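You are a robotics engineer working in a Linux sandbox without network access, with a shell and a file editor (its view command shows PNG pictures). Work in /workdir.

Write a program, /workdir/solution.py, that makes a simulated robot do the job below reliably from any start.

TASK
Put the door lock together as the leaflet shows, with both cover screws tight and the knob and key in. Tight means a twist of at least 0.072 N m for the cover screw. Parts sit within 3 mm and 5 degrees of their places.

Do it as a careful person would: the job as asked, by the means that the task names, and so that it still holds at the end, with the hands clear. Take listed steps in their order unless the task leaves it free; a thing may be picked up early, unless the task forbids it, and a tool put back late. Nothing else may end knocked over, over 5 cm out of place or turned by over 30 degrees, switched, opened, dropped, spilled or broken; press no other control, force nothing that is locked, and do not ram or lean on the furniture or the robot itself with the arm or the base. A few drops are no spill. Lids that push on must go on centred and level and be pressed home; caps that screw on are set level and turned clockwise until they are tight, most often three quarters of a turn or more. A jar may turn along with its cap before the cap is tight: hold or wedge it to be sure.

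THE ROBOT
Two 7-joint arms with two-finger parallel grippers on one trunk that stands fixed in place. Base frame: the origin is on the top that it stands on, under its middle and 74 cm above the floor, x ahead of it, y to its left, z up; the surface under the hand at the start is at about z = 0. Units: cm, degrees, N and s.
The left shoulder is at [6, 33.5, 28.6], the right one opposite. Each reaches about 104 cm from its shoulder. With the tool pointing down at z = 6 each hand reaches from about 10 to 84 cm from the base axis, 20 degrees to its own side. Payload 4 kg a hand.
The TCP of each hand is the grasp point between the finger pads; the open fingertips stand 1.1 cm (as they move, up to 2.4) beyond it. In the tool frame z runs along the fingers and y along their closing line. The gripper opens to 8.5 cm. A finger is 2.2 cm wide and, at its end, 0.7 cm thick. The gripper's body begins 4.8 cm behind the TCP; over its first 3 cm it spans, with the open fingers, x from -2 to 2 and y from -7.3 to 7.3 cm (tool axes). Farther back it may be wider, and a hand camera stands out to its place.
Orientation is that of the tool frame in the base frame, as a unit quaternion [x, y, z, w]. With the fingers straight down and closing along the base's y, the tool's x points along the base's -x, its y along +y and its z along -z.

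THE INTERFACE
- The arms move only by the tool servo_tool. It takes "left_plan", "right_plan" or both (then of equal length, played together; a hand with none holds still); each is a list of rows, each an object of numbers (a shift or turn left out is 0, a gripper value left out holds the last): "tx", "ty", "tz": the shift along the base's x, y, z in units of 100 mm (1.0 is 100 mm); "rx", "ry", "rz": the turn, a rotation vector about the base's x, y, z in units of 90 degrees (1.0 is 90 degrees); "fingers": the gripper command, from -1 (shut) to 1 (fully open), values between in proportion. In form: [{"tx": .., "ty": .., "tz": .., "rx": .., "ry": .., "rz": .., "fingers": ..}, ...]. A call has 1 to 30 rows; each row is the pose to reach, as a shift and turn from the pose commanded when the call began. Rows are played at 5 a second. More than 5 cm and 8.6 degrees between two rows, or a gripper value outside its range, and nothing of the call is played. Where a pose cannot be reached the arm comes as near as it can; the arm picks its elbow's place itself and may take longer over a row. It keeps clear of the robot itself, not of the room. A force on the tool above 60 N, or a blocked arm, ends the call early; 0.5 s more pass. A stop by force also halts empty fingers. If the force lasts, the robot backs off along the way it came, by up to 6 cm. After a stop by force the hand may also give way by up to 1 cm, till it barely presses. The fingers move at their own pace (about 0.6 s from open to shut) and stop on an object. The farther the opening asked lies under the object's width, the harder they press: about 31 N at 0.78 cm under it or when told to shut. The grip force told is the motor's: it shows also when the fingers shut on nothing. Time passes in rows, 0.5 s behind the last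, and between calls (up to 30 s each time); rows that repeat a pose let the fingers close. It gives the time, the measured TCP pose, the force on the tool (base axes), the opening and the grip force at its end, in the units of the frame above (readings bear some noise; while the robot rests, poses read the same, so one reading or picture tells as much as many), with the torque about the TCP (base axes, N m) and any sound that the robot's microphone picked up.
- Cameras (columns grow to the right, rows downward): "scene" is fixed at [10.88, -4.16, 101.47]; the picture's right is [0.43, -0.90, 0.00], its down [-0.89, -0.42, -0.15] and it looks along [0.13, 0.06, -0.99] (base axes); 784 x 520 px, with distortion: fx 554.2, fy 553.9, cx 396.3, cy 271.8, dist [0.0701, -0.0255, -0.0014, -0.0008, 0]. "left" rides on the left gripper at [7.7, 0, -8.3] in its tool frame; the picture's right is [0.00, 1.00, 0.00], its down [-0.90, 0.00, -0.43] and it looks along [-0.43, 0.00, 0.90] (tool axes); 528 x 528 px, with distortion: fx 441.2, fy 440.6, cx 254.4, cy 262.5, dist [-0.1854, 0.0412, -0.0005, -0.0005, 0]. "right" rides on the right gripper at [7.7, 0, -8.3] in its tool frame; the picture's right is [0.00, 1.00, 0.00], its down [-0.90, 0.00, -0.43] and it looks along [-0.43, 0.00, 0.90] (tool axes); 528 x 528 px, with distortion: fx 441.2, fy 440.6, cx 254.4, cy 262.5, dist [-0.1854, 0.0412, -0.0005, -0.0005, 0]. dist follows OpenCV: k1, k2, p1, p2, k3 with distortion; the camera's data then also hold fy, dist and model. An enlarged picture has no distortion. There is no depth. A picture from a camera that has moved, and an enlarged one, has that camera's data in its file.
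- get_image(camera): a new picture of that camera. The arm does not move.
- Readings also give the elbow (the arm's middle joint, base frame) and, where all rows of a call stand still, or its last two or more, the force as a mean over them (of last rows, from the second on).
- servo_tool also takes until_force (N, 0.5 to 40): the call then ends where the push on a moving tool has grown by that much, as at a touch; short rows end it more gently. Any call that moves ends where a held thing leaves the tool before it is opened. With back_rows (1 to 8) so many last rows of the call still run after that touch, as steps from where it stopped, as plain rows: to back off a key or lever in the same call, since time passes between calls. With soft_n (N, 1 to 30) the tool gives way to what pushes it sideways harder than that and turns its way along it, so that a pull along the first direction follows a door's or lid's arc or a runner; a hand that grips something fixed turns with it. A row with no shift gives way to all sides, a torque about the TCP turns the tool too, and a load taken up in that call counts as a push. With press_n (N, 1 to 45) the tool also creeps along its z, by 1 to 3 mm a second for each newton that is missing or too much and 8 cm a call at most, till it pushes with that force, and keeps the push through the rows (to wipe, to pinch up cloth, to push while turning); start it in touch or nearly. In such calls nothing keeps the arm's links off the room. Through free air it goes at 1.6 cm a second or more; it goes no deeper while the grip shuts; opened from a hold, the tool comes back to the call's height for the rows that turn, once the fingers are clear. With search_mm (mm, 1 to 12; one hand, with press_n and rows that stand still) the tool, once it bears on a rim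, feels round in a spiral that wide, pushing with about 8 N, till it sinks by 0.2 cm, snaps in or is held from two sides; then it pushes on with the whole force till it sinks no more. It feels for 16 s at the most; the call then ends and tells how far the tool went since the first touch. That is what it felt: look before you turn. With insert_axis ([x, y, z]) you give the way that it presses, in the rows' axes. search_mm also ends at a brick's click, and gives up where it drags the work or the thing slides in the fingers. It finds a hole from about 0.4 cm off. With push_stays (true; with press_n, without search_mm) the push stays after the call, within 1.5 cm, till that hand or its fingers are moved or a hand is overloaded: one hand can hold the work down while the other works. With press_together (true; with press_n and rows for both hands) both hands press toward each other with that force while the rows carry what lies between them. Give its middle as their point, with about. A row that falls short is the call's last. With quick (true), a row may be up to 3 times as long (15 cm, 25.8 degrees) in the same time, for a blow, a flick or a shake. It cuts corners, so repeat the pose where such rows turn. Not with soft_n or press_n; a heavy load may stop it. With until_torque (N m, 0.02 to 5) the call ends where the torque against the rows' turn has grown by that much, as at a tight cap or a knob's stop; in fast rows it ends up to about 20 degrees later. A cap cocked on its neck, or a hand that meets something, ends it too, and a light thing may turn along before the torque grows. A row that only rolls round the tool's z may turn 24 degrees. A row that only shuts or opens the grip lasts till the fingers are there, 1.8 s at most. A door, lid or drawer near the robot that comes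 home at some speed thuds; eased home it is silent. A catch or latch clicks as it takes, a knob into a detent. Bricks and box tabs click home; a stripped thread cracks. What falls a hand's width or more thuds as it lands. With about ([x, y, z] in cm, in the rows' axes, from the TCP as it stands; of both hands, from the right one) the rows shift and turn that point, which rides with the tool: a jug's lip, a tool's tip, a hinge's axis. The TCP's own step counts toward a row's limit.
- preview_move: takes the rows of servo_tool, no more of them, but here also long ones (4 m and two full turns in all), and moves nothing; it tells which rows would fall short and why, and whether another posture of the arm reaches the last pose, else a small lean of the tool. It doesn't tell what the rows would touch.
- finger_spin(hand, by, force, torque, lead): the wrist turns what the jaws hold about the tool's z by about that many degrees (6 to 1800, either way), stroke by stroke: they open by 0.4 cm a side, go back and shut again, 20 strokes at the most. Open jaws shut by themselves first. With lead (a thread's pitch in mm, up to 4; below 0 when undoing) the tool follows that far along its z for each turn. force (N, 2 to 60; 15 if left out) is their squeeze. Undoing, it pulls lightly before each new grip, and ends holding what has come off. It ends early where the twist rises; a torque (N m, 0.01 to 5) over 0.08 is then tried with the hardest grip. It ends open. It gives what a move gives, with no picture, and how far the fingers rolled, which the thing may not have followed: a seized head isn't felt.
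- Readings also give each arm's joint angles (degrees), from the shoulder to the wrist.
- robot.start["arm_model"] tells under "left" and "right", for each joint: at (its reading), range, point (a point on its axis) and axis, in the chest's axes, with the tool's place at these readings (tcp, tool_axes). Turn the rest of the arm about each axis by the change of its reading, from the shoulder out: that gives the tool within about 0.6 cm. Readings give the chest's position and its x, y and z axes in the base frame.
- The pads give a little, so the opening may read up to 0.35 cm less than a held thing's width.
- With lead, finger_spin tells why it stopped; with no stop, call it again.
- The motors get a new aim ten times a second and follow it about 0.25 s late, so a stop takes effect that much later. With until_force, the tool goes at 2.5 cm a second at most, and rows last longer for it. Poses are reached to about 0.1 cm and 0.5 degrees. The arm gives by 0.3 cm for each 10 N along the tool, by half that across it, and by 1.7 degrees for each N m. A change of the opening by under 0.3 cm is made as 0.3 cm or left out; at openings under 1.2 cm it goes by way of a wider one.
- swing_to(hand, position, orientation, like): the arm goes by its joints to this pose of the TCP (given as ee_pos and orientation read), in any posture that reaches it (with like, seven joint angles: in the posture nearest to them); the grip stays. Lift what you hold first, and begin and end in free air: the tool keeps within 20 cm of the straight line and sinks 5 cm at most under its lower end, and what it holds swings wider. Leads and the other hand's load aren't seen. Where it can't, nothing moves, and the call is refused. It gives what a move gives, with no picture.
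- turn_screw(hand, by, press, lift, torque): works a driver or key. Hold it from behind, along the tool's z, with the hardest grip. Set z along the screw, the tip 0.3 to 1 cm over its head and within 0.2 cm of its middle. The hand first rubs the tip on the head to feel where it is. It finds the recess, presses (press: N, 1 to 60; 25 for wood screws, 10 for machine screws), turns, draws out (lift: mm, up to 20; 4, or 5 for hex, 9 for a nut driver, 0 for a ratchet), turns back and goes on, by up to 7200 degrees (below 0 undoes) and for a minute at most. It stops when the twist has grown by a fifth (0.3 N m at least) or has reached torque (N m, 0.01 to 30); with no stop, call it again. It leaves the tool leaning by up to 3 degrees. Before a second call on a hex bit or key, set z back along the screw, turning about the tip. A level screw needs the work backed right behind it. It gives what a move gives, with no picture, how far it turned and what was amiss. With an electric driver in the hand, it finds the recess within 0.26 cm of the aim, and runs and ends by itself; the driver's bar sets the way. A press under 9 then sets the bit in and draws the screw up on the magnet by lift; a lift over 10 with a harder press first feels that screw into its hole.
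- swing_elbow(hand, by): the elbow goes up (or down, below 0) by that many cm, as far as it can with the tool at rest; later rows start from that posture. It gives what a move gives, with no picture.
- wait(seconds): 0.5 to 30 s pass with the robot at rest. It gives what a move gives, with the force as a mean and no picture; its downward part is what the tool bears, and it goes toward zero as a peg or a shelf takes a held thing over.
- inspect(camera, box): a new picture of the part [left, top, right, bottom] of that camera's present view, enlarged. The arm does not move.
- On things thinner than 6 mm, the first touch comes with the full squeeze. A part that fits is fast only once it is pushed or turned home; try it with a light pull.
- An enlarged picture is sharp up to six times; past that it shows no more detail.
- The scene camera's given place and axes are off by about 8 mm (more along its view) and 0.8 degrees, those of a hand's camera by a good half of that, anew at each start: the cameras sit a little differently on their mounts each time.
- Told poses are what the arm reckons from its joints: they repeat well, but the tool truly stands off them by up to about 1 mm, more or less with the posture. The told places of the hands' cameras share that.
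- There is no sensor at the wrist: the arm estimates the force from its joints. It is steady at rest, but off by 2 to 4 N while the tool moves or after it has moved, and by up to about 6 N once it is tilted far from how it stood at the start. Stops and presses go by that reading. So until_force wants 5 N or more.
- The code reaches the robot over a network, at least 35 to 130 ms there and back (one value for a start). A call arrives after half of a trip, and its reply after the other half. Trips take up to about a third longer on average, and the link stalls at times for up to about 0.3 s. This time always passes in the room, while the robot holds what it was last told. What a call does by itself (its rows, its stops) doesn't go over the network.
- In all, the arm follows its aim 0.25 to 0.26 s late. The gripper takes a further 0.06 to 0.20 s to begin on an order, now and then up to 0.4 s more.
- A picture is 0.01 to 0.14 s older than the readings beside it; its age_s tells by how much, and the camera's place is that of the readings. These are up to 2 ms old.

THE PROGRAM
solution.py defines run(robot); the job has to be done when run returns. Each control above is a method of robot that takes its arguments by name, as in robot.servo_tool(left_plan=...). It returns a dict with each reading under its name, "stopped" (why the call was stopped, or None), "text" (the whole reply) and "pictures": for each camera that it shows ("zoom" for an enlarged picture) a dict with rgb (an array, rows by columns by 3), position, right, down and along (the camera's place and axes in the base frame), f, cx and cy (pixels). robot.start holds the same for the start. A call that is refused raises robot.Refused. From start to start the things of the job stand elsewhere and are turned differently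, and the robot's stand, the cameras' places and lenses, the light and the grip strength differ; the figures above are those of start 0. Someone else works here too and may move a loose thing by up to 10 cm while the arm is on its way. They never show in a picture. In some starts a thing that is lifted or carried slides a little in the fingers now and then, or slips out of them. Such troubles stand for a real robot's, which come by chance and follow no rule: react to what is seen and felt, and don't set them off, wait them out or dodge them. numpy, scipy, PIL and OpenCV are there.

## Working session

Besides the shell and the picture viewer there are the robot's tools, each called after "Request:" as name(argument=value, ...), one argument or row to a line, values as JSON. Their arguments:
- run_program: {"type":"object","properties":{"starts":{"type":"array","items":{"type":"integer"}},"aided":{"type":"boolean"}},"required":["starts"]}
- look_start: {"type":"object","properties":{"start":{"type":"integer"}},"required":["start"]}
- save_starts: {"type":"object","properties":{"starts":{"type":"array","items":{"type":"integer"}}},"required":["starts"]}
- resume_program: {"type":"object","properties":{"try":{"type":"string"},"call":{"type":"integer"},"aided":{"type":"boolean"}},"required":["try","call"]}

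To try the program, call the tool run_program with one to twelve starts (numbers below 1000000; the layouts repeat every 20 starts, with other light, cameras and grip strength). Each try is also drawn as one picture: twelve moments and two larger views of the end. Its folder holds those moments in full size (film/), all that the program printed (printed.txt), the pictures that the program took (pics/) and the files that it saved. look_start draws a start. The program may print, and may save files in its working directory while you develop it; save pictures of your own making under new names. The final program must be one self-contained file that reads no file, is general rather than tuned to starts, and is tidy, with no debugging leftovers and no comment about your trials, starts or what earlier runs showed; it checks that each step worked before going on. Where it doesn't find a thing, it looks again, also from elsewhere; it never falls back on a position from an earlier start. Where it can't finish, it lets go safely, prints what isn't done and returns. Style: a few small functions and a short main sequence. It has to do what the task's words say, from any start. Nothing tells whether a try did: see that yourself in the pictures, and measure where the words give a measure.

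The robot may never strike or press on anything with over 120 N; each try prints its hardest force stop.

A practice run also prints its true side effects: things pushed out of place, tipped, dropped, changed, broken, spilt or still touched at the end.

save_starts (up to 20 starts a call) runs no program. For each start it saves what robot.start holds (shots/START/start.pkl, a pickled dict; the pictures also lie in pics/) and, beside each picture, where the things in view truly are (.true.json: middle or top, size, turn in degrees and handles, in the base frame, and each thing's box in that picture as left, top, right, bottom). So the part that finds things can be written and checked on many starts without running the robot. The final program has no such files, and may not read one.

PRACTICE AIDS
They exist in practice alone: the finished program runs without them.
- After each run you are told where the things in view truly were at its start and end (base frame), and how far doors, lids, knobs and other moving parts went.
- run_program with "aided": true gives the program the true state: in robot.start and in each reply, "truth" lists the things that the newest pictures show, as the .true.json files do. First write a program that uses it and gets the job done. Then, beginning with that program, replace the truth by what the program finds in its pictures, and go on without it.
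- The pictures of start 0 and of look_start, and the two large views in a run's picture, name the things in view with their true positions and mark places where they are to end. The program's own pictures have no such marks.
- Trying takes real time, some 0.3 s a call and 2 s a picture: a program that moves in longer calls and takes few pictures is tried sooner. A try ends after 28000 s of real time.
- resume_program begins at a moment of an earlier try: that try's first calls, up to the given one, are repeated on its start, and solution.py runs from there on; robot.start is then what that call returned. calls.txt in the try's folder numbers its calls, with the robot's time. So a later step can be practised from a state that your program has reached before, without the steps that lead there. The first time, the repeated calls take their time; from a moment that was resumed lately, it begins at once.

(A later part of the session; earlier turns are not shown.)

Request:
run_program(
  starts=[0,1,9,12,15,17],
  aided=true,
)

```text
start 0: the program ran to its end; ended at 69 s after 49 calls; force stops 0; side effects: none; picture: runs/007_start0/film.png
truly, at the start (base frame, cm): dead bolt middle [18.0, 10.4, 1.5], turned 49.0 degrees; lock lever middle [26.0, 26.2, 2.0], turned -90.0 degrees; lock lever middle [32.2, 26.2, 2.0], turned -90.0 degrees; lock lever middle [38.4, 26.2, 2.0], turned -90.0 degrees; latch follower middle [42.3, 14.5, 2.2], turned -79.0 degrees; spring latch middle [47.5, 13.5, 1.9], turned -90.0 degrees; lock cover middle [28.0, -26.0, 2.9], turned -90.0 degrees; door knob middle [47.5, -11.0, 5.1], turned -90.0 degrees; door key middle [47.7, -2.5, 4.8], turned -90.0 degrees; cover screw middle [41.4, -15.6, 1.3], turned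 35.0 degrees; cover screw middle [45.8, -21.2, 1.3], turned 51.0 degrees; electric cross screwdriver middle [46.9, -31.5, 16.9], turned -90.0 degrees; way bar (green end pushed in: it drives in; red: o middle [46.4, -31.5, 11.8], slid to 0.5 (shut -0.5, open 0.5); electric cross screwdriver shaft middle [47.0, -31.5, 6.5], turned to -0.0 degrees (shut 0.0, open 360.0); tool block middle [47.0, -31.5, 4.5], turned -90.0 degrees; lock leaflet middle [63.7, -6.5, 13.3], turned -90.0 degrees
truly, at the end (base frame, cm): dead bolt middle [18.0, 10.4, 1.5], turned 49.0 degrees; lock lever middle [26.0, 26.2, 2.0], turned -90.0 degrees; lock lever middle [32.2, 26.2, 2.0], turned -90.0 degrees; lock lever middle [38.4, 26.2, 2.0], turned -90.0 degrees; latch follower middle [42.3, 14.5, 2.2], turned -79.0 degrees; spring latch middle [47.5, 13.5, 1.9], turned -90.0 degrees; lock cover middle [28.0, -26.0, 2.9], turned -90.0 degrees; door knob middle [47.5, -11.0, 5.1], turned -90.0 degrees; door key middle [47.7, -2.5, 4.8], turned -90.0 degrees; cover screw middle [41.4, -15.6, 1.3], turned 35.0 degrees; cover screw middle [45.8, -21.2, 1.3], turned 51.0 degrees; electric cross screwdriver middle [46.9, -31.5, 16.9], turned -90.0 degrees; way bar (green end pushed in: it drives in; red: o middle [46.4, -31.5, 11.8], slid to 0.5 (shut -0.5, open 0.5); cross screwdriver middle [34.0, -41.5, 2.5], turned 0.0 degrees; electric cross screwdriver shaft middle [47.0, -31.5, 6.5], turned to -0.0 degrees (shut 0.0, open 360.0); tool block middle [47.0, -31.5, 4.5], turned -90.0 degrees
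truly, parts that move: way bar (green end pushed in: it drives in; red: o slides from -5 (shut) to 5 (open) mm: 5 at the start, 5 to 5 on the way, 5 at the end; electric cross screwdriver shaft turns from 0 (shut) to 360 (open) degrees: -0 at the start, -0 to -0 on the way, -0 at the end
.6, 45.2, 10.5, 69.9, -1.2, 75.6, 32.4]
left go [ 34.   -11.82  14.81] err [0. 0. 0.] [ 0.   0.  -0.1] F [-1.4, -1.1, -0.3] w 2.18 None q [66.6, 45.2, 10.5, 69.9, -1.2, 75.6, 32.4]
left go [ 34.   -11.82  35.  ] err [ 0.06 -0.01 -0.01] [0.1 0.1 0.1] F [-3.3, -0.9, -1.1] w 2.18 None q [65.4, 40.2, 11.4, 41.7, -0.6, 108.6, 34.3]
left go [30 45 35] err [0.   0.   0.05] [ 0.   0.  -0.3] F [-0.8, -0.6, -0.6] w 2.18 None q [71.3, -31.7, 59.5, 105.5, 27.0, 91.8, 164.6]
right go [ 29.97 -50.    35.  ] err [ 0.03 -0.02  0.02] [ 0.1 -0.2 -0. ] F [0.0, 0.6, 1.2] w 8.51 None q [-100.6, 38.8, -114.0, 99.5, 35.2, 96.9, 165.8]
right go [37.39 -6.5  35.  ] err [ 0.05 -0.12  0.04] [ 0.5 -0.2  0. ] F [-0.5, 1.4, 1.9] w 8.51 None q [2.5, 42.8, -65.4, 63.0, 16.0, 108.4, 118.4]
right go [37.39 -6.5  15.5 ] err [-0.1   0.13 -0.  ] [-0.4 -0.  -0. ] F [0.0, 1.6, 3.5] w 8.51 None q [-0.5, 53.6, -59.9, 85.2, 24.3, 80.7, 119.8]
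right go [30.22 -2.72 14.84] err [ 0.   -0.01 -0.04] [-0.   0.2 -0.1] F [-1.0, -1.2, 0.6] w 8.51 None q [33.5, 29.7, -38.0, 108.7, 34.9, 57.6, 44.7]
right go [34.   -9.89 15.5 ] err [-0.04 -0.02 -0.  ] [ 0.1 -0.1  0.1] F [-0.2, -0.3, 1.5] w 8.51 None q [-23.7, 26.3, -56.0, 127.4, -2.2, 25.0, 64.8]
right go [ 34.   -15.06  12.9 ] err [ 0.05  0.02 -0.02] [-0.   0.1 -0.1] F [-1.5, 0.0, 0.8] w 8.51 None q [-55.3, 57.7, -66.9, 135.2, 4.1, 16.0, 88.6]
right go [37.78 -2.72 14.84] err [-0.    0.02 -0.06] [-0.3  0.2 -0. ] F [-0.8, 1.2, 1.8] w 8.51 None q [39.0, 35.5, -7.2, 89.1, 4.4, 67.4, -2.5]
right go [30.61 -6.5  15.5 ] err [0.02 0.01 0.1 ] [-0.1 -0.2  0.1] F [-1.7, 0.0, -0.3] w 8.51 None q [99.1, 17.1, 40.2, 131.2, 26.5, 25.4, -84.6]
right go [34.   -1.16 14.84] err [-0.05 -0.02 -0.01] [ 0.2  0.1 -0.2] F [-0.7, -0.4, 1.8] w 8.51 None q [43.7, 33.5, -15.5, 94.6, 16.9, 64.3, 23.7]
right go [34.05 -1.14 14.85] err [0. 0. 0.] [-0.   0.   0.2] F [-0.7, -0.4, 1.9] w 8.51 None q [43.7, 33.5, -15.5, 94.6, 16.9, 64.3, 23.7]
right go [34.05 -1.14 14.85] err [0. 0. 0.] [0. 0. 0.] F [-0.7, -0.6, 1.9] w 4.22 None q [43.7, 33.5, -15.5, 94.6, 16.9, 64.3, 23.7]
right go [34.05 -1.14 14.85] err [0. 0. 0.] [0. 0. 0.] F [-0.6, -0.5, 1.8] w 2.18 None q [43.7, 33.5, -15.5, 94.6, 16.9, 64.3, 23.7]
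right go [34.05 -1.14 35.  ] err [ 0.08  0.04 -0.03] [-0.2  0.2 -0. ] F [-1.5, 0.6, 1.6] w 2.18 None q [42.9, 23.5, -17.7, 71.2, 13.3, 96.6, 30.6]
right go [ 30 -45  35] err [-0.07  0.02  0.01] [ 0.1 -0.1 -0.1] F [-2.2, -0.3, 1.1] w 2.18 None q [61.8, -24.2, 60.5, 105.4, 21.0, 87.3, 175.5]

start 1: the program ran to its end; ended at 73 s after 49 calls; force stops 0; side effects: none; picture: runs/007_start1/film.png
truly, at the start (base frame, cm): dead bolt middle [10.8, 6.6, 1.3], turned -140.0 degrees; lock lever middle [21.0, 26.2, 2.0], turned -90.0 degrees; lock lever middle [27.2, 26.2, 2.0], turned -90.0 degrees; lock lever middle [33.4, 26.2, 2.0], turned -90.0 degrees; latch follower middle [39.1, 15.2, 2.2], turned -91.0 degrees; spring latch middle [42.4, 26.9, 1.9], turned 130.0 degrees; lock cover middle [23.0, -26.0, 2.9], turned -90.0 degrees; door knob middle [42.5, -11.0, 5.1], turned -90.0 degrees; door key middle [42.7, -2.5, 4.8], turned -90.0 degrees; cover screw middle [44.0, -20.7, 1.3], turned -30.0 degrees; cover screw middle [34.6, 5.0, 1.3], turned -85.0 degrees; electric cross screwdriver middle [41.9, -31.5, 16.9], turned -90.0 degrees; way bar (green end pushed in: it drives in; red: o middle [41.4, -31.5, 11.8], slid to 0.5 (shut -0.5, open 0.5); lock leaflet middle [58.7, -6.5, 13.3], turned -90.0 degrees; electric cross screwdriver shaft middle [42.0, -31.5, 6.5], turned to -0.0 degrees (shut 0.0, open 360.0); tool block middle [42.0, -31.5, 4.5], turned -90.0 degrees
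truly, at the end (base frame, cm): dead bolt middle [10.8, 6.6, 1.3], turned -140.0 degrees; lock lever middle [21.0, 26.2, 2.0], turned -90.0 degrees; lock lever middle [27.2, 26.2, 2.0], turned -90.0 degrees; lock lever middle [33.4, 26.2, 2.0], turned -90.0 degrees; latch follower middle [39.1, 15.2, 2.2], turned -91.0 degrees; spring latch middle [42.4, 26.9, 1.9], turned 130.0 degrees; lock cover middle [23.0, -26.0, 2.9], turned -90.0 degrees; door knob middle [42.5, -11.0, 5.1], turned -90.0 degrees; door key middle [42.7, -2.5, 4.8], turned -90.0 degrees; cover screw middle [44.0, -20.7, 1.3], turned -30.0 degrees; cover screw middle [34.6, 5.0, 1.3], turned -85.0 degrees; electric cross screwdriver middle [41.9, -31.5, 16.9], turned -90.0 degrees; way bar (green end pushed in: it drives in; red: o middle [41.4, -31.5, 11.8], slid to 0.5 (shut -0.5, open 0.5); cross screwdriver middle [29.0, -41.5, 2.5], turned 0.0 degrees; electric cross screwdriver shaft middle [42.0, -31.5, 6.5], turned to -0.0 degrees (shut 0.0, open 360.0); tool block middle [42.0, -31.5, 4.5], turned -90.0 degrees
truly, parts that move: way bar (green end pushed in: it drives in; red: o slides from -5 (shut) to 5 (open) mm: 5 at the start, 5 to 5 on the way, 5 at the end; electric cross screwdriver shaft turns from 0 (shut) to 360 (open) degrees: -0 at the start, -0 to -0 on the way, -0 at the end
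 0.4] w 4.24 None q [64.6, 42.4, -2.1, 75.3, 6.6, 73.5, 21.3]
left go [ 29.01 -11.76  14.82] err [0. 0. 0.] [0. 0. 0.] F [0.6, 0.6, 0.3] w 2.12 None q [64.6, 42.4, -2.1, 75.3, 6.6, 73.5, 21.3]
left go [ 29.01 -11.76  35.  ] err [ 0.06  0.01 -0.04] [ 0.2  0.  -0.1] F [1.0, 0.2, -2.0] w 2.12 None q [65.3, 36.0, -1.1, 49.1, 5.7, 105.7, 24.9]
left go [30 45 35] err [-0.06  0.01  0.14] [ 0.5  0.2 -0.1] F [1.4, -0.2, 0.5] w 2.12 None q [73.6, -34.1, 58.9, 105.5, 28.4, 92.9, 162.0]
right go [ 30.   -50.03  35.  ] err [0.   0.   0.03] [ 0.1 -0.1 -0.1] F [2.0, -0.4, -0.8] w 8.53 None q [-98.9, 40.6, -115.1, 99.5, 36.5, 98.5, 163.5]
right go [32.39 -6.5  35.  ] err [-0.04  0.05 -0.14] [-0.2  0.1 -0.2] F [1.5, 0.9, 0.6] w 8.53 None q [-1.1, 37.6, -68.1, 73.0, 11.8, 102.6, 116.0]
right go [32.39 -6.5  15.5 ] err [ 0.02 -0.07  0.07] [ 0.3 -0.2  0.2] F [1.5, 0.5, 0.2] w 8.53 None q [-0.1, 49.8, -60.3, 94.0, 21.7, 74.8, 115.7]
right go [25.22 -2.72 14.84] err [-0.01 -0.02 -0.  ] [-0.2  0.5  0.1] F [1.7, 1.0, -0.2] w 8.53 None q [44.6, 25.3, -30.5, 113.0, 29.4, 54.3, 42.3]
right go [29.   -9.89 15.5 ] err [ 0.02  0.03 -0.  ] [-0.3 -0.4 -0.2] F [1.1, 1.6, -1.1] w 8.53 None q [-20.3, 18.6, -51.7, 135.0, -21.9, 22.5, 81.3]
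right go [ 29.   -15.06  12.9 ] err [ 0.   -0.02  0.01] [-0.   0.4 -0. ] F [0.4, 0.9, -0.6] w 8.53 None q [-56.7, 54.4, -64.5, 144.3, -16.4, 9.4, 110.5]
right go [32.78 -2.72 14.84] err [-0.03  0.02  0.01] [ 0.2 -0.2  0.1] F [0.6, 0.3, -0.6] w 8.53 None q [53.1, 31.7, 7.9, 96.2, -4.8, 64.7, 1.6]
right go [25.61 -6.5  15.5 ] err [-0.   -0.03  0.02] [-0.2  0.2 -0.1] F [0.5, 1.0, 0.3] w 8.53 None q [123.8, 19.3, 59.3, 134.4, 16.3, 25.9, -81.6]
right go [29.   -1.16 14.84] err [ 0.06 -0.01 -0.  ] [ 0. -0.  0.] F [0.9, 0.9, -0.6] w 8.53 None q [64.1, 29.2, 7.5, 100.9, 3.2, 60.3, 30.9]
right go [28.94 -1.15 14.84] err [ 0.01  0.   -0.01] [-0.   0.   0.1] F [0.8, 0.9, -0.4] w 8.53 None q [64.1, 29.2, 7.5, 100.9, 3.2, 60.3, 30.9]
right go [28.93 -1.15 14.85] err [0. 0. 0.] [0. 0. 0.] F [0.9, 0.9, -0.5] w 4.24 None q [64.1, 29.2, 7.5, 100.9, 3.2, 60.3, 30.9]
right go [28.93 -1.15 14.85] err [0. 0. 0.] [0. 0. 0.] F [1.0, 0.9, -0.4] w 2.12 None q [64.1, 29.2, 7.5, 100.9, 3.2, 60.3, 30.9]
right go [28.93 -1.15 35.  ] err [-0.04  0.03 -0.07] [-0.2  0.1 -0. ] F [-0.6, 0.0, -1.4] w 2.12 None q [64.1, 18.2, 7.7, 77.6, 4.1, 94.2, 33.2]
right go [ 30 -45  35] err [0.04 0.03 0.17] [-0.3  0.  -0.2] F [2.0, 0.5, 0.9] w 2.12 None q [76.3, -36.4, 58.1, 105.6, 30.1, 94.8, 159.0]

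start 9: the program ran to its end; ended at 70 s after 49 calls; force stops 0; side effects: airer was pushed out of place; airer is still touched; picture: runs/007_start9/film.png
truly, at the start (base frame, cm): dead bolt middle [24.9, 27.6, 1.9], turned 152.0 degrees; lock lever middle [21.0, 36.2, 2.0], turned -90.0 degrees; lock lever middle [27.2, 36.2, 2.0], turned -90.0 degrees; lock lever middle [33.4, 36.2, 2.0], turned -90.0 degrees; latch follower middle [36.9, 44.8, 2.2], turned 0.0 degrees; spring latch middle [46.1, 30.8, 1.8], turned 178.0 degrees; lock cover middle [23.0, -16.0, 2.9], turned -90.0 degrees; door knob middle [44.3, -6.8, 4.8], turned -153.0 degrees; door key middle [42.7, 7.5, 4.8], turned -90.0 degrees; cover screw middle [37.6, 3.2, 1.3], turned -45.0 degrees; cover screw middle [33.3, -18.1, 1.3], turned -165.0 degrees; electric cross screwdriver middle [41.9, -21.5, 16.9], turned -90.0 degrees; way bar (green end pushed in: it drives in; red: o middle [41.4, -21.5, 11.8], slid to 0.5 (shut -0.5, open 0.5); lock case middle [29.0, 3.5, 2.5], turned -90.0 degrees; electric cross screwdriver shaft middle [42.0, -21.5, 6.5], turned to -0.0 degrees (shut 0.0, open 360.0); lock work board middle [31.5, 3.5, 2.3], turned -90.0 degrees
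truly, at the end (base frame, cm): dead bolt middle [24.9, 27.6, 1.9], turned 152.0 degrees; lock lever middle [21.0, 36.2, 2.0], turned -90.0 degrees; lock lever middle [27.2, 36.2, 2.0], turned -90.0 degrees; lock lever middle [33.4, 36.2, 2.0], turned -90.0 degrees; latch follower middle [36.9, 44.8, 2.2], turned 0.0 degrees; spring latch middle [46.1, 30.8, 1.8], turned 178.0 degrees; lock cover middle [23.0, -16.0, 2.9], turned -90.0 degrees; door knob middle [44.3, -6.8, 4.8], turned -153.0 degrees; door key middle [42.7, 7.5, 4.8], turned -90.0 degrees; cover screw middle [37.6, 3.2, 1.3], turned -45.0 degrees; cover screw middle [33.3, -18.1, 1.3], turned -165.0 degrees; electric cross screwdriver middle [41.9, -21.5, 16.9], turned -90.0 degrees; way bar (green end pushed in: it drives in; red: o middle [41.4, -21.5, 11.8], slid to 0.5 (shut -0.5, open 0.5); washing tub middle [43.5, -52.5, 5.0], turned -90.0 degrees; orange gym shorts middle [44.5, -54.1, 4.1], its own corners (two of the hem, then the upper outer ends) [[48.2, -56.3, 0.6], [47.4, -48.1, 0.6], [47.0, -46.6, 3.2], [55.6, -55.2, 1.9]], the middle of its top edge [45.9, -47.1, 7.6], 17% lying open; cross screwdriver middle [29.0, -31.5, 2.5], turned 0.0 degrees
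truly, parts that move: way bar (green end pushed in: it drives in; red: o slides from -5 (shut) to 5 (open) mm: 5 at the start, 5 to 5 on the way, 5 at the end; electric cross screwdriver shaft turns from 0 (shut) to 360 (open) degrees: -0 at the start, -0 to -0 on the way, -0 at the end
2 -1.88 14.81] err [0.   0.01 0.01] [0. 0. 0.] F [-2.5, 1.4, 0.5] w 2.17 None q [72.9, 32.6, 18.6, 96.0, -3.9, 62.9, 36.1]
left go [29.02 -1.89 35.  ] err [ 0.08  0.01 -0.04] [ 0.1  0.1 -0.2] F [-1.4, -0.4, 1.3] w 2.17 None q [73.1, 22.3, 19.6, 72.5, -0.6, 96.0, 35.9]
left go [30 45 35] err [-0.08 -0.01  0.13] [ 0.2  0.1 -0.2] F [-0.6, -3.1, -1.6] w 2.17 None q [77.3, -37.1, 57.8, 105.5, 30.7, 95.4, 157.5]
right go [ 29.99 -50.04  35.  ] err [-0.02 -0.04 -0.08] [0.2 0.  0. ] F [0.4, -0.3, -1.2] w 8.51 None q [71.6, -35.7, 63.5, 102.2, 31.6, 94.7, 169.8]
right go [32.39  3.5  35.  ] err [0.33 7.65 0.02] [-0.2  3.9  0.2] F [0.0, -1.9, 2.6] w 8.51 None q [175.3, -43.6, 94.4, 76.2, 22.7, 102.7, 103.7]
right go [32.39  3.5  15.5 ] err [  0.3    7.36 -18.37] [-0.4  3.5  0.2] F [2.4, -1.4, 3.4] w 8.51 None q [175.3, -44.6, 94.7, 77.4, 23.1, 101.1, 103.6]
right go [25.22  7.28 14.84] err [ -6.43  10.09 -17.35] [-13.1 -28.7 -39. ] F [1.2, -1.3, 1.2] w 8.51 None q [175.3, -45.9, 91.4, 81.6, 27.2, 97.1, 94.8]
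right go [29.    0.11 15.5 ] err [-0.04  0.02 -0.01] [-0.2 -0.2  0. ] F [1.4, -1.6, 1.8] w 8.51 None q [170.8, -27.4, 118.9, 129.2, 18.6, 18.6, 28.4]
right go [29.   -5.06 12.9 ] err [ 0.04 -1.15 -0.55] [ 5.6  0.1 -0.2] F [-0.8, 0.3, 0.3] w 8.51 None q [150.3, -43.7, 116.7, 145.0, 29.0, -6.6, 41.6]
right go [32.78  7.28 14.84] err [1.7  5.15 0.62] [-24.9  10.3 -19.1] F [0.2, -1.8, -0.4] w 8.51 None q [175.3, -52.5, 95.4, 118.2, 63.5, 54.8, -43.3]
right go [25.61  3.5  15.5 ] err [-5.4   1.44  1.28] [  1.3 -13.3 -65.1] F [1.9, -0.1, 0.4] w 8.51 None q [175.2, -55.3, 92.4, 118.5, 66.2, 58.4, -47.0]
right go [29.    8.84 14.84] err [-2.01  6.78  0.62] [-27.    0.2  26. ] F [2.0, -0.2, 0.5] w 8.51 None q [175.3, -55.3, 92.4, 118.5, 66.2, 58.3, -47.0]
right go [31.01  2.06 14.22] err [0. 0. 0.] [0. 0. 0.] F [1.9, -0.1, 0.4] w 8.51 None q [175.3, -55.3, 92.4, 118.5, 66.2, 58.3, -47.0]
right go [31.01  2.06 14.22] err [-0.01  0.01  0.  ] [-0.1  0.1  0. ] F [0.8, -0.1, 0.5] w 4.26 None q [175.3, -55.3, 92.4, 118.5, 66.2, 58.3, -46.9]
right go [31.02  2.05 14.22] err [-0.07 -0.07 -0.02] [ 0.1 -0.1 -0. ] F [0.2, -0.3, -0.3] w 2.17 None q [175.3, -55.3, 92.5, 118.4, 66.2, 58.4, -46.8]
right go [31.09  2.12 35.  ] err [0.07 0.06 0.  ] [-0.1  0.1  0. ] F [-1.0, -0.2, -0.5] w 2.17 None q [170.1, -43.3, 72.4, 94.3, 44.1, 83.6, -31.8]
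right go [ 30 -45  35] err [ 0.08  0.03 -0.02] [-0.5 -0.3  0. ] F [0.2, 0.3, -0.2] w 2.17 None q [101.8, -58.5, 43.3, 104.9, 40.8, 117.6, 126.4]

start 12: the program ran to its end; ended at 65 s after 49 calls; force stops 0; side effects: none; picture: runs/007_start12/film.png
truly, at the start (base frame, cm): dead bolt middle [20.5, 9.0, 1.9], turned 161.0 degrees; lock lever middle [26.0, 16.2, 2.0], turned -90.0 degrees; lock lever middle [32.2, 16.2, 2.0], turned -90.0 degrees; lock lever middle [38.4, 16.2, 2.0], turned -90.0 degrees; latch follower middle [50.5, 5.0, 2.2], turned -179.0 degrees; spring latch middle [50.2, 15.7, 1.9], turned -110.0 degrees; lock cover middle [28.0, -36.0, 2.9], turned -90.0 degrees; door knob middle [46.4, -27.7, 4.8], turned -14.0 degrees; door key middle [47.7, -12.5, 4.8], turned -90.0 degrees; cover screw middle [43.0, -3.8, 1.3], turned 38.0 degrees; electric cross screwdriver middle [46.9, -41.5, 16.9], turned -90.0 degrees; way bar (green end pushed in: it drives in; red: o middle [46.4, -41.5, 11.8], slid to 0.5 (shut -0.5, open 0.5); electric cross screwdriver shaft middle [47.0, -41.5, 6.5], turned to -0.0 degrees (shut 0.0, open 360.0); tool block middle [47.0, -41.5, 4.5], turned -90.0 degrees; lock leaflet middle [63.7, -16.5, 13.3], turned -90.0 degrees; cross screwdriver middle [34.0, -51.5, 2.5], turned 0.0 degrees
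truly, at the end (base frame, cm): dead bolt middle [20.5, 9.0, 1.9], turned 161.0 degrees; lock lever middle [26.0, 16.2, 2.0], turned -90.0 degrees; lock lever middle [32.2, 16.2, 2.0], turned -90.0 degrees; lock lever middle [38.4, 16.2, 2.0], turned -90.0 degrees; latch follower middle [50.5, 5.0, 2.2], turned -179.0 degrees; spring latch middle [50.2, 15.7, 1.9], turned -110.0 degrees; lock cover middle [28.0, -36.0, 2.9], turned -90.0 degrees; door knob middle [46.4, -27.7, 4.8], turned -14.0 degrees; door key middle [47.7, -12.5, 4.8], turned -90.0 degrees; cover screw middle [43.0, -3.8, 1.3], turned 38.0 degrees; cover screw middle [50.4, -33.8, 1.3], turned 13.0 degrees; electric cross screwdriver middle [46.9, -41.5, 16.9], turned -90.0 degrees; way bar (green end pushed in: it drives in; red: o middle [46.4, -41.5, 11.8], slid to 0.5 (shut -0.5, open 0.5); electric cross screwdriver shaft middle [47.0, -41.5, 6.5], turned to -0.0 degrees (shut 0.0, open 360.0); cross screwdriver middle [34.0, -51.5, 2.5], turned 0.0 degrees; tool block middle [47.0, -41.5, 4.5], turned -90.0 degrees
truly, parts that move: way bar (green end pushed in: it drives in; red: o slides from -5 (shut) to 5 (open) mm: 5 at the start, 5 to 5 on the way, 5 at the end; electric cross screwdriver shaft turns from 0 (shut) to 360 (open) degrees: -0 at the start, -0 to -0 on the way, -0 at the end
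[0.   0.   0.01] [0. 0. 0.] F [1.3, -0.9, -0.4] w 2.07 None q [67.7, 59.5, 7.9, 39.5, -1.4, 91.8, 27.2]
left go [ 34.04 -21.87  35.  ] err [-0.06 -0.09  7.76] [ 0.1  0.1 -0.2] F [-0.1, 1.4, -0.3] w 2.07 None q [66.0, 61.4, 7.7, 12.0, -1.3, 117.0, 28.0]
left go [30 45 35] err [ 0.15 -0.05  0.06] [0.5 0.  0.1] F [0.6, 0.2, -0.5] w 2.07 None q [70.6, -31.8, 59.5, 105.5, 26.6, 91.7, 165.5]
right go [ 30.03 -49.97  35.  ] err [-0.01 -0.02 -0.03] [-0.1 -0.   0. ] F [-0.9, 0.6, 0.9] w 8.51 None q [23.3, -6.4, 53.3, 102.1, 5.2, 81.6, -150.7]
right go [ 37.39 -16.5   35.  ] err [0.   0.18 0.01] [ 0.1 -0.2  0.2] F [-0.4, -0.4, 0.6] w 8.51 None q [56.1, 31.8, 63.9, 76.5, -26.0, 114.0, -175.2]
right go [ 37.39 -16.5   15.5 ] err [ 0.03 -0.17  0.12] [0.1 0.2 0.2] F [-1.7, -1.6, 1.2] w 8.51 None q [54.8, 44.3, 57.7, 97.4, -34.9, 86.9, -165.9]
right go [ 30.22 -12.72  14.84] err [-0.42  0.34 -0.08] [-0.6 -2.3 -3.1] F [-0.9, 0.3, 0.3] w 8.51 None q [87.8, 91.9, 135.8, 124.7, -60.9, 117.4, -175.5]
right go [ 34.   -19.89  15.5 ] err [ 3.14 -6.2   0.55] [ 31.   13.1 -44. ] F [0.6, 0.9, 0.6] w 8.51 None q [85.5, 90.0, 134.8, 125.8, -60.8, 117.6, -175.2]
right go [ 34.   -25.06  12.9 ] err [ 0.    0.02 -0.02] [0.1 0.3 0.1] F [-0.2, 0.1, -0.9] w 8.51 None q [16.9, 58.3, 73.3, 132.1, -62.1, 106.2, -166.0]
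right go [ 37.78 -12.72  14.84] err [ 3.24 10.24  1.65] [-48.5  20.2 -34. ] F [-1.4, -2.3, 0.6] w 8.51 None q [33.1, 67.6, 95.9, 135.6, -63.7, 117.4, -175.6]
right go [ 30.61 -16.5   15.5 ] err [-3.76  6.49  2.36] [-12.8   9.3 -80.6] F [-1.4, -1.6, 1.0] w 8.51 None q [32.8, 67.4, 96.3, 136.9, -63.6, 117.1, -175.6]
right go [ 34.   -11.16  14.84] err [-0.28 11.73  1.67] [-51.4   1.    9.1] F [-2.2, 0.0, 0.9] w 8.51 None q [33.2, 67.2, 96.7, 137.3, -63.6, 116.9, -175.5]
right go [ 34.28 -22.89  13.17] err [ 0.   -0.01  0.  ] [0. 0. 0.] F [-2.2, 0.0, 0.9] w 8.51 None q [33.2, 67.3, 96.7, 137.2, -63.6, 116.9, -175.5]
right go [ 34.28 -22.88  13.17] err [0. 0. 0.] [0. 0. 0.] F [-2.3, -0.1, 0.8] w 4.24 None q [33.2, 67.3, 96.7, 137.2, -63.6, 116.9, -175.5]
right go [ 34.28 -22.88  13.17] err [0. 0. 0.] [0. 0. 0.] F [-2.2, -0.1, 0.8] w 2.13 None q [33.2, 67.3, 96.7, 137.2, -63.6, 116.9, -175.5]
right go [ 34.28 -22.88  35.  ] err [ 0.12  0.13 21.28] [0. 0. 0.] F [-1.7, -0.7, -0.8] w 2.13 None q [33.3, 66.4, 97.5, 137.1, -62.6, 116.8, -175.6]
right go [ 30 -45  35] err [ 0.06 -0.02  0.03] [0.1 0.1 0.1] F [-0.9, -0.8, -0.2] w 2.13 None q [65.5, 24.5, 125.1, 105.7, -19.8, 88.9, -117.6]

start 15: the program ran to its end; ended at 74 s after 49 calls; force stops 0; side effects: none; picture: runs/007_start15/film.png
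truly, at the start (base frame, cm): dead bolt middle [23.7, 14.0, 1.9], turned 13.0 degrees; lock lever middle [26.0, 26.2, 2.0], turned -90.0 degrees; lock lever middle [32.2, 26.2, 2.0], turned -90.0 degrees; lock lever middle [38.4, 26.2, 2.0], turned -90.0 degrees; latch follower middle [32.8, 33.8, 2.2], turned -109.0 degrees; spring latch middle [38.2, 15.2, 1.9], turned 88.0 degrees; lock cover middle [28.0, -26.0, 2.9], turned -90.0 degrees; door knob middle [49.5, -19.7, 4.8], turned -108.0 degrees; door key middle [47.7, -2.5, 4.8], turned -90.0 degrees; cover screw middle [36.3, -23.9, 1.3], turned 24.0 degrees; cover screw middle [36.6, 6.2, 1.3], turned 53.0 degrees; lock leaflet middle [63.7, -6.5, 13.3], turned -90.0 degrees; electric cross screwdriver middle [46.9, -31.5, 16.9], turned -90.0 degrees; lock work board middle [36.5, -6.5, 2.3], turned -90.0 degrees; lock case middle [34.0, -6.5, 2.5], turned -90.0 degrees; way bar (green end pushed in: it drives in; red: o middle [46.4, -31.5, 11.8], slid to 0.5 (shut -0.5, open 0.5)
truly, at the end (base frame, cm): dead bolt middle [23.7, 14.0, 1.9], turned 13.0 degrees; lock lever middle [26.0, 26.2, 2.0], turned -90.0 degrees; lock lever middle [32.2, 26.2, 2.0], turned -90.0 degrees; lock lever middle [38.4, 26.2, 2.0], turned -90.0 degrees; latch follower middle [32.8, 33.8, 2.2], turned -109.0 degrees; spring latch middle [38.2, 15.2, 1.9], turned 88.0 degrees; lock cover middle [28.0, -26.0, 2.9], turned -90.0 degrees; door knob middle [49.5, -19.7, 4.8], turned -108.0 degrees; door key middle [47.7, -2.5, 4.8], turned -90.0 degrees; cover screw middle [36.3, -23.9, 1.3], turned 24.0 degrees; cover screw middle [36.6, 6.2, 1.3], turned 53.0 degrees; electric cross screwdriver middle [46.9, -31.5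, 16.9], turned -90.0 degrees; way bar (green end pushed in: it drives in; red: o middle [46.4, -31.5, 11.8], slid to 0.5 (shut -0.5, open 0.5); cross screwdriver middle [34.0, -41.5, 2.5], turned 0.0 degrees; electric cross screwdriver shaft middle [47.0, -31.5, 6.5], turned to -0.0 degrees (shut 0.0, open 360.0); tool block middle [47.0, -31.5, 4.5], turned -90.0 degrees
truly, parts that move: way bar (green end pushed in: it drives in; red: o slides from -5 (shut) to 5 (open) mm: 5 at the start, 5 to 5 on the way, 5 at the end; electric cross screwdriver shaft turns from 0 (shut) to 360 (open) degrees: -0 at the start, -0 to -0 on the way, -0 at the end
one q [54.2, 46.2, -13.8, 69.0, 15.2, 77.2, 20.1]
left go [ 34.07 -11.83  14.86] err [0. 0. 0.] [0. 0. 0.] F [-1.6, -0.6, -1.1] w 2.16 None q [54.2, 46.2, -13.8, 69.0, 15.2, 77.2, 20.1]
left go [ 34.07 -11.83  35.  ] err [ 0.05 -0.01 -0.04] [ 0.3 -0.1  0.1] F [-0.9, -0.1, -2.7] w 2.16 None q [56.2, 41.2, -14.2, 40.6, 14.4, 109.7, 25.6]
left go [30 45 35] err [0.06 0.01 0.13] [ 0.2  0.3 -0.1] F [0.7, -0.9, -0.2] w 2.16 None q [69.5, -30.9, 59.3, 105.8, 26.1, 90.7, 166.3]
right go [ 29.98 -50.02  35.  ] err [ 0.   -0.01  0.01] [ 0.2 -0.1  0. ] F [0.7, -0.2, 1.2] w 8.53 None q [-91.6, 48.9, -121.9, 99.6, 41.9, 106.5, 152.5]
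right go [37.39 -6.5  35.  ] err [-0.02 -0.15 -0.02] [ 0.2 -0.2  0.1] F [-3.9, -0.7, 2.7] w 8.53 None q [0.9, 45.8, -73.0, 62.9, 20.4, 109.5, 114.3]
right go [37.39 -6.5  15.5 ] err [0.01 0.18 0.02] [-0.5  0.1 -0. ] F [-1.1, -0.1, 3.0] w 8.53 None q [-2.8, 57.5, -67.5, 85.5, 30.0, 82.9, 114.3]
right go [30.22 -2.72 14.84] err [ 0.   -0.04 -0.1 ] [-0.2  0.   0. ] F [-0.2, -1.0, 0.5] w 8.53 None q [28.7, 32.1, -45.7, 108.4, 39.0, 60.3, 40.7]
right go [34.   -9.89 15.5 ] err [-0.01 -0.    0.05] [ 0.2 -0.3 -0.2] F [-0.3, 0.7, 2.3] w 8.53 None q [-27.0, 29.7, -62.3, 127.1, 9.1, 25.6, 53.5]
right go [ 34.   -15.06  12.9 ] err [-0.03 -0.01 -0.01] [-0.   0.1  0.2] F [-1.7, -0.9, -1.1] w 8.53 None q [-56.3, 60.3, -69.9, 135.3, 17.1, 16.2, 75.1]
right go [37.78 -2.72 14.84] err [0.04 0.05 0.02] [-0.1  0.  -0. ] F [0.2, -0.2, 0.4] w 8.53 None q [31.8, 37.1, -19.2, 88.6, 11.4, 68.4, -8.9]
right go [30.61 -6.5  15.5 ] err [ 0.02 -0.04  0.03] [-0.1 -0.3 -0. ] F [1.2, 0.7, 1.2] w 8.53 None q [86.0, 15.3, 23.7, 130.7, 36.2, 28.4, -94.8]
right go [34.   -1.16 14.84] err [-0.07 -0.05 -0.  ] [ 0.   0.2 -0. ] F [0.4, 0.8, 0.5] w 8.53 None q [36.0, 35.5, -27.7, 94.3, 23.7, 66.3, 17.4]
right go [34.07 -1.11 14.84] err [ 0.    0.   -0.01] [0. 0. 0.] F [0.3, 0.8, 0.5] w 8.53 None q [36.0, 35.5, -27.7, 94.3, 23.7, 66.3, 17.4]
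right go [34.07 -1.11 14.85] err [0. 0. 0.] [0. 0. 0.] F [0.3, 0.7, 0.4] w 4.24 None q [36.0, 35.5, -27.7, 94.3, 23.7, 66.3, 17.4]
right go [34.07 -1.11 14.85] err [0. 0. 0.] [0. 0. 0.] F [0.3, 0.8, 0.5] w 2.16 None q [36.0, 35.5, -27.7, 94.3, 23.7, 66.3, 17.4]
right go [34.07 -1.11 35.  ] err [0.07 0.13 0.02] [-0.2 -0.1  0. ] F [1.3, 2.0, 0.9] w 2.16 None q [35.3, 25.1, -30.3, 71.1, 17.7, 97.5, 26.4]
right go [ 30 -45  35] err [-0.11  0.   -0.07] [-0.5  0.2 -0.2] F [-2.5, 0.5, 1.2] w 2.16 None q [61.7, -24.5, 60.5, 105.2, 20.8, 87.4, 175.7]

start 17: the program ran to its end; ended at 64 s after 49 calls; force stops 0; side effects: none; picture: runs/007_start17/film.png
truly, at the start (base frame, cm): dead bolt middle [25.9, 11.2, 1.9], turned 132.0 degrees; lock lever middle [26.0, 21.2, 2.0], turned -90.0 degrees; lock lever middle [32.2, 21.2, 2.0], turned -90.0 degrees; lock lever middle [38.4, 21.2, 2.0], turned -90.0 degrees; latch follower middle [42.8, 12.5, 2.2], turned 15.0 degrees; spring latch middle [49.5, 21.7, 1.9], turned 23.0 degrees; lock cover middle [28.0, -31.0, 2.9], turned -90.0 degrees; door knob middle [49.5, -21.3, 4.8], turned -121.0 degrees; door key middle [47.7, -7.5, 4.8], turned -90.0 degrees; cover screw middle [36.8, -38.2, 1.3], turned 179.0 degrees; cover screw middle [41.5, -19.9, 1.3], turned 98.0 degrees; electric cross screwdriver middle [46.9, -36.5, 16.9], turned -90.0 degrees; way bar (green end pushed in: it drives in; red: o middle [46.4, -36.5, 11.8], slid to 0.5 (shut -0.5, open 0.5); electric cross screwdriver shaft middle [47.0, -36.5, 6.5], turned to -0.0 degrees (shut 0.0, open 360.0); tool block middle [47.0, -36.5, 4.5], turned -90.0 degrees; lock leaflet middle [63.7, -11.5, 13.3], turned -90.0 degrees
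truly, at the end (base frame, cm): dead bolt middle [25.9, 11.2, 1.9], turned 132.0 degrees; lock lever middle [26.0, 21.2, 2.0], turned -90.0 degrees; lock lever middle [32.2, 21.2, 2.0], turned -90.0 degrees; lock lever middle [38.4, 21.2, 2.0], turned -90.0 degrees; latch follower middle [42.8, 12.5, 2.2], turned 15.0 degrees; spring latch middle [49.5, 21.7, 1.9], turned 23.0 degrees; lock cover middle [28.0, -31.0, 2.9], turned -90.0 degrees; door knob middle [49.5, -21.3, 4.8], turned -121.0 degrees; door key middle [47.7, -7.5, 4.8], turned -90.0 degrees; cover screw middle [36.8, -38.2, 1.3], turned 179.0 degrees; cover screw middle [41.5, -19.9, 1.3], turned 98.0 degrees; electric cross screwdriver middle [46.9, -36.5, 16.9], turned -90.0 degrees; way bar (green end pushed in: it drives in; red: o middle [46.4, -36.5, 11.8], slid to 0.5 (shut -0.5, open 0.5); cross screwdriver middle [34.0, -46.5, 2.5], turned 0.0 degrees; electric cross screwdriver shaft middle [47.0, -36.5, 6.5], turned to -0.0 degrees (shut 0.0, open 360.0); tool block middle [47.0, -36.5, 4.5], turned -90.0 degrees
truly, parts that move: way bar (green end pushed in: it drives in; red: o slides from -5 (shut) to 5 (open) mm: 5 at the start, 5 to 5 on the way, 5 at the end; electric cross screwdriver shaft turns from 0 (shut) to 360 (open) degrees: -0 at the start, -0 to -0 on the way, -0 at the end
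 0.  ] [0. 0. 0.] F [0.8, -0.1, -1.4] w 2.11 None q [63.8, 51.4, 0.7, 56.5, 4.9, 82.6, 25.8]
left go [ 34.04 -16.87  35.  ] err [ 0.13 -0.07  0.74] [0.1 0.1 0.2] F [1.1, -0.9, -0.4] w 2.11 None q [64.9, 50.7, 7.5, 21.9, 0.3, 117.7, 30.7]
left go [30 45 35] err [-0.07  0.04 -0.09] [ 0.1  0.  -0.2] F [0.8, 0.1, -1.4] w 2.11 None q [70.4, -30.9, 59.7, 105.3, 26.2, 91.4, 165.8]
right go [ 30.01 -49.98  35.  ] err [0. 0. 0.] [ 0.2 -0.3  0. ] F [1.4, 0.0, 0.4] w 8.52 None q [42.2, -11.6, 65.9, 102.4, 10.6, 82.5, -158.0]
right go [ 37.39 -11.5   35.  ] err [0.23 0.93 0.1 ] [-0.1  0.5  0. ] F [2.0, -0.2, -0.2] w 8.52 None q [62.2, 36.9, 72.2, 73.9, -33.0, 117.6, -175.3]
right go [ 37.39 -11.5   15.5 ] err [-0.02 -0.01 -0.04] [-0.1  0.1  0. ] F [1.3, 0.0, 0.1] w 8.52 None q [61.6, 49.9, 65.0, 93.2, -41.9, 93.7, -166.7]
right go [30.22 -7.72 14.84] err [-1.97  1.12 -0.11] [ -4.1  -9.8 -12.2] F [1.7, -0.6, 0.0] w 8.52 None q [87.3, 86.1, 125.5, 116.0, -65.7, 117.4, -175.4]
right go [ 34.   -14.89  15.5 ] err [ 1.7  -5.73  0.54] [ 25.4  10.6 -56.1] F [0.2, -0.4, 0.4] w 8.52 None q [86.3, 85.5, 125.0, 116.3, -65.6, 117.6, -175.2]
right go [ 34.   -20.06  12.9 ] err [ 0.08 -0.02 -0.01] [ 0.2  0.2 -0. ] F [0.5, -0.7, 0.9] w 8.52 None q [25.6, 56.5, 72.8, 136.0, -67.3, 104.5, -170.9]
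right go [37.78 -7.72 14.84] err [ 3.57 11.2   1.83] [-52.4  22.1 -36.5] F [1.1, -1.6, -0.3] w 8.52 None q [36.8, 66.6, 91.4, 137.9, -67.6, 117.3, -175.5]
right go [ 30.61 -11.5   15.5 ] err [-3.48  7.38  2.46] [-15.2  13.5 -83.6] F [1.2, -2.1, 1.1] w 8.52 None q [36.7, 66.4, 91.7, 138.8, -67.6, 117.2, -175.6]
right go [34.   -6.16 14.84] err [ 0.02 12.69  1.79] [-56.    0.9   5.8] F [1.3, -1.7, 0.9] w 8.52 None q [36.8, 66.3, 91.7, 139.0, -67.5, 117.1, -175.4]
right go [ 33.98 -18.85  13.05] err [-0.01  0.    0.  ] [-0.1 -0.1 -0. ] F [1.2, -1.8, 1.0] w 8.52 None q [36.8, 66.4, 91.7, 139.0, -67.5, 117.1, -175.4]
right go [ 33.99 -18.85  13.05] err [0. 0. 0.] [0. 0. 0.] F [1.3, -1.8, 1.0] w 4.32 None q [36.8, 66.4, 91.7, 139.0, -67.5, 117.1, -175.4]
right go [ 33.99 -18.85  13.05] err [0.   0.01 0.01] [0. 0. 0.] F [1.2, -1.8, 1.0] w 2.11 None q [36.8, 66.4, 91.7, 139.0, -67.5, 117.1, -175.4]
right go [ 33.99 -18.86  35.  ] err [2.000e-02 5.000e-02 2.137e+01] [0.2 0.5 0. ] F [0.9, -0.7, -0.5] w 2.11 None q [37.1, 65.3, 92.8, 139.1, -66.7, 116.9, -175.5]
right go [ 30 -45  35] err [0.04 0.06 0.02] [ 0.2  0.1 -0.2] F [0.6, -0.1, -0.2] w 2.11 None q [67.4, 23.2, 125.2, 105.7, -18.8, 88.1, -119.1]
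```

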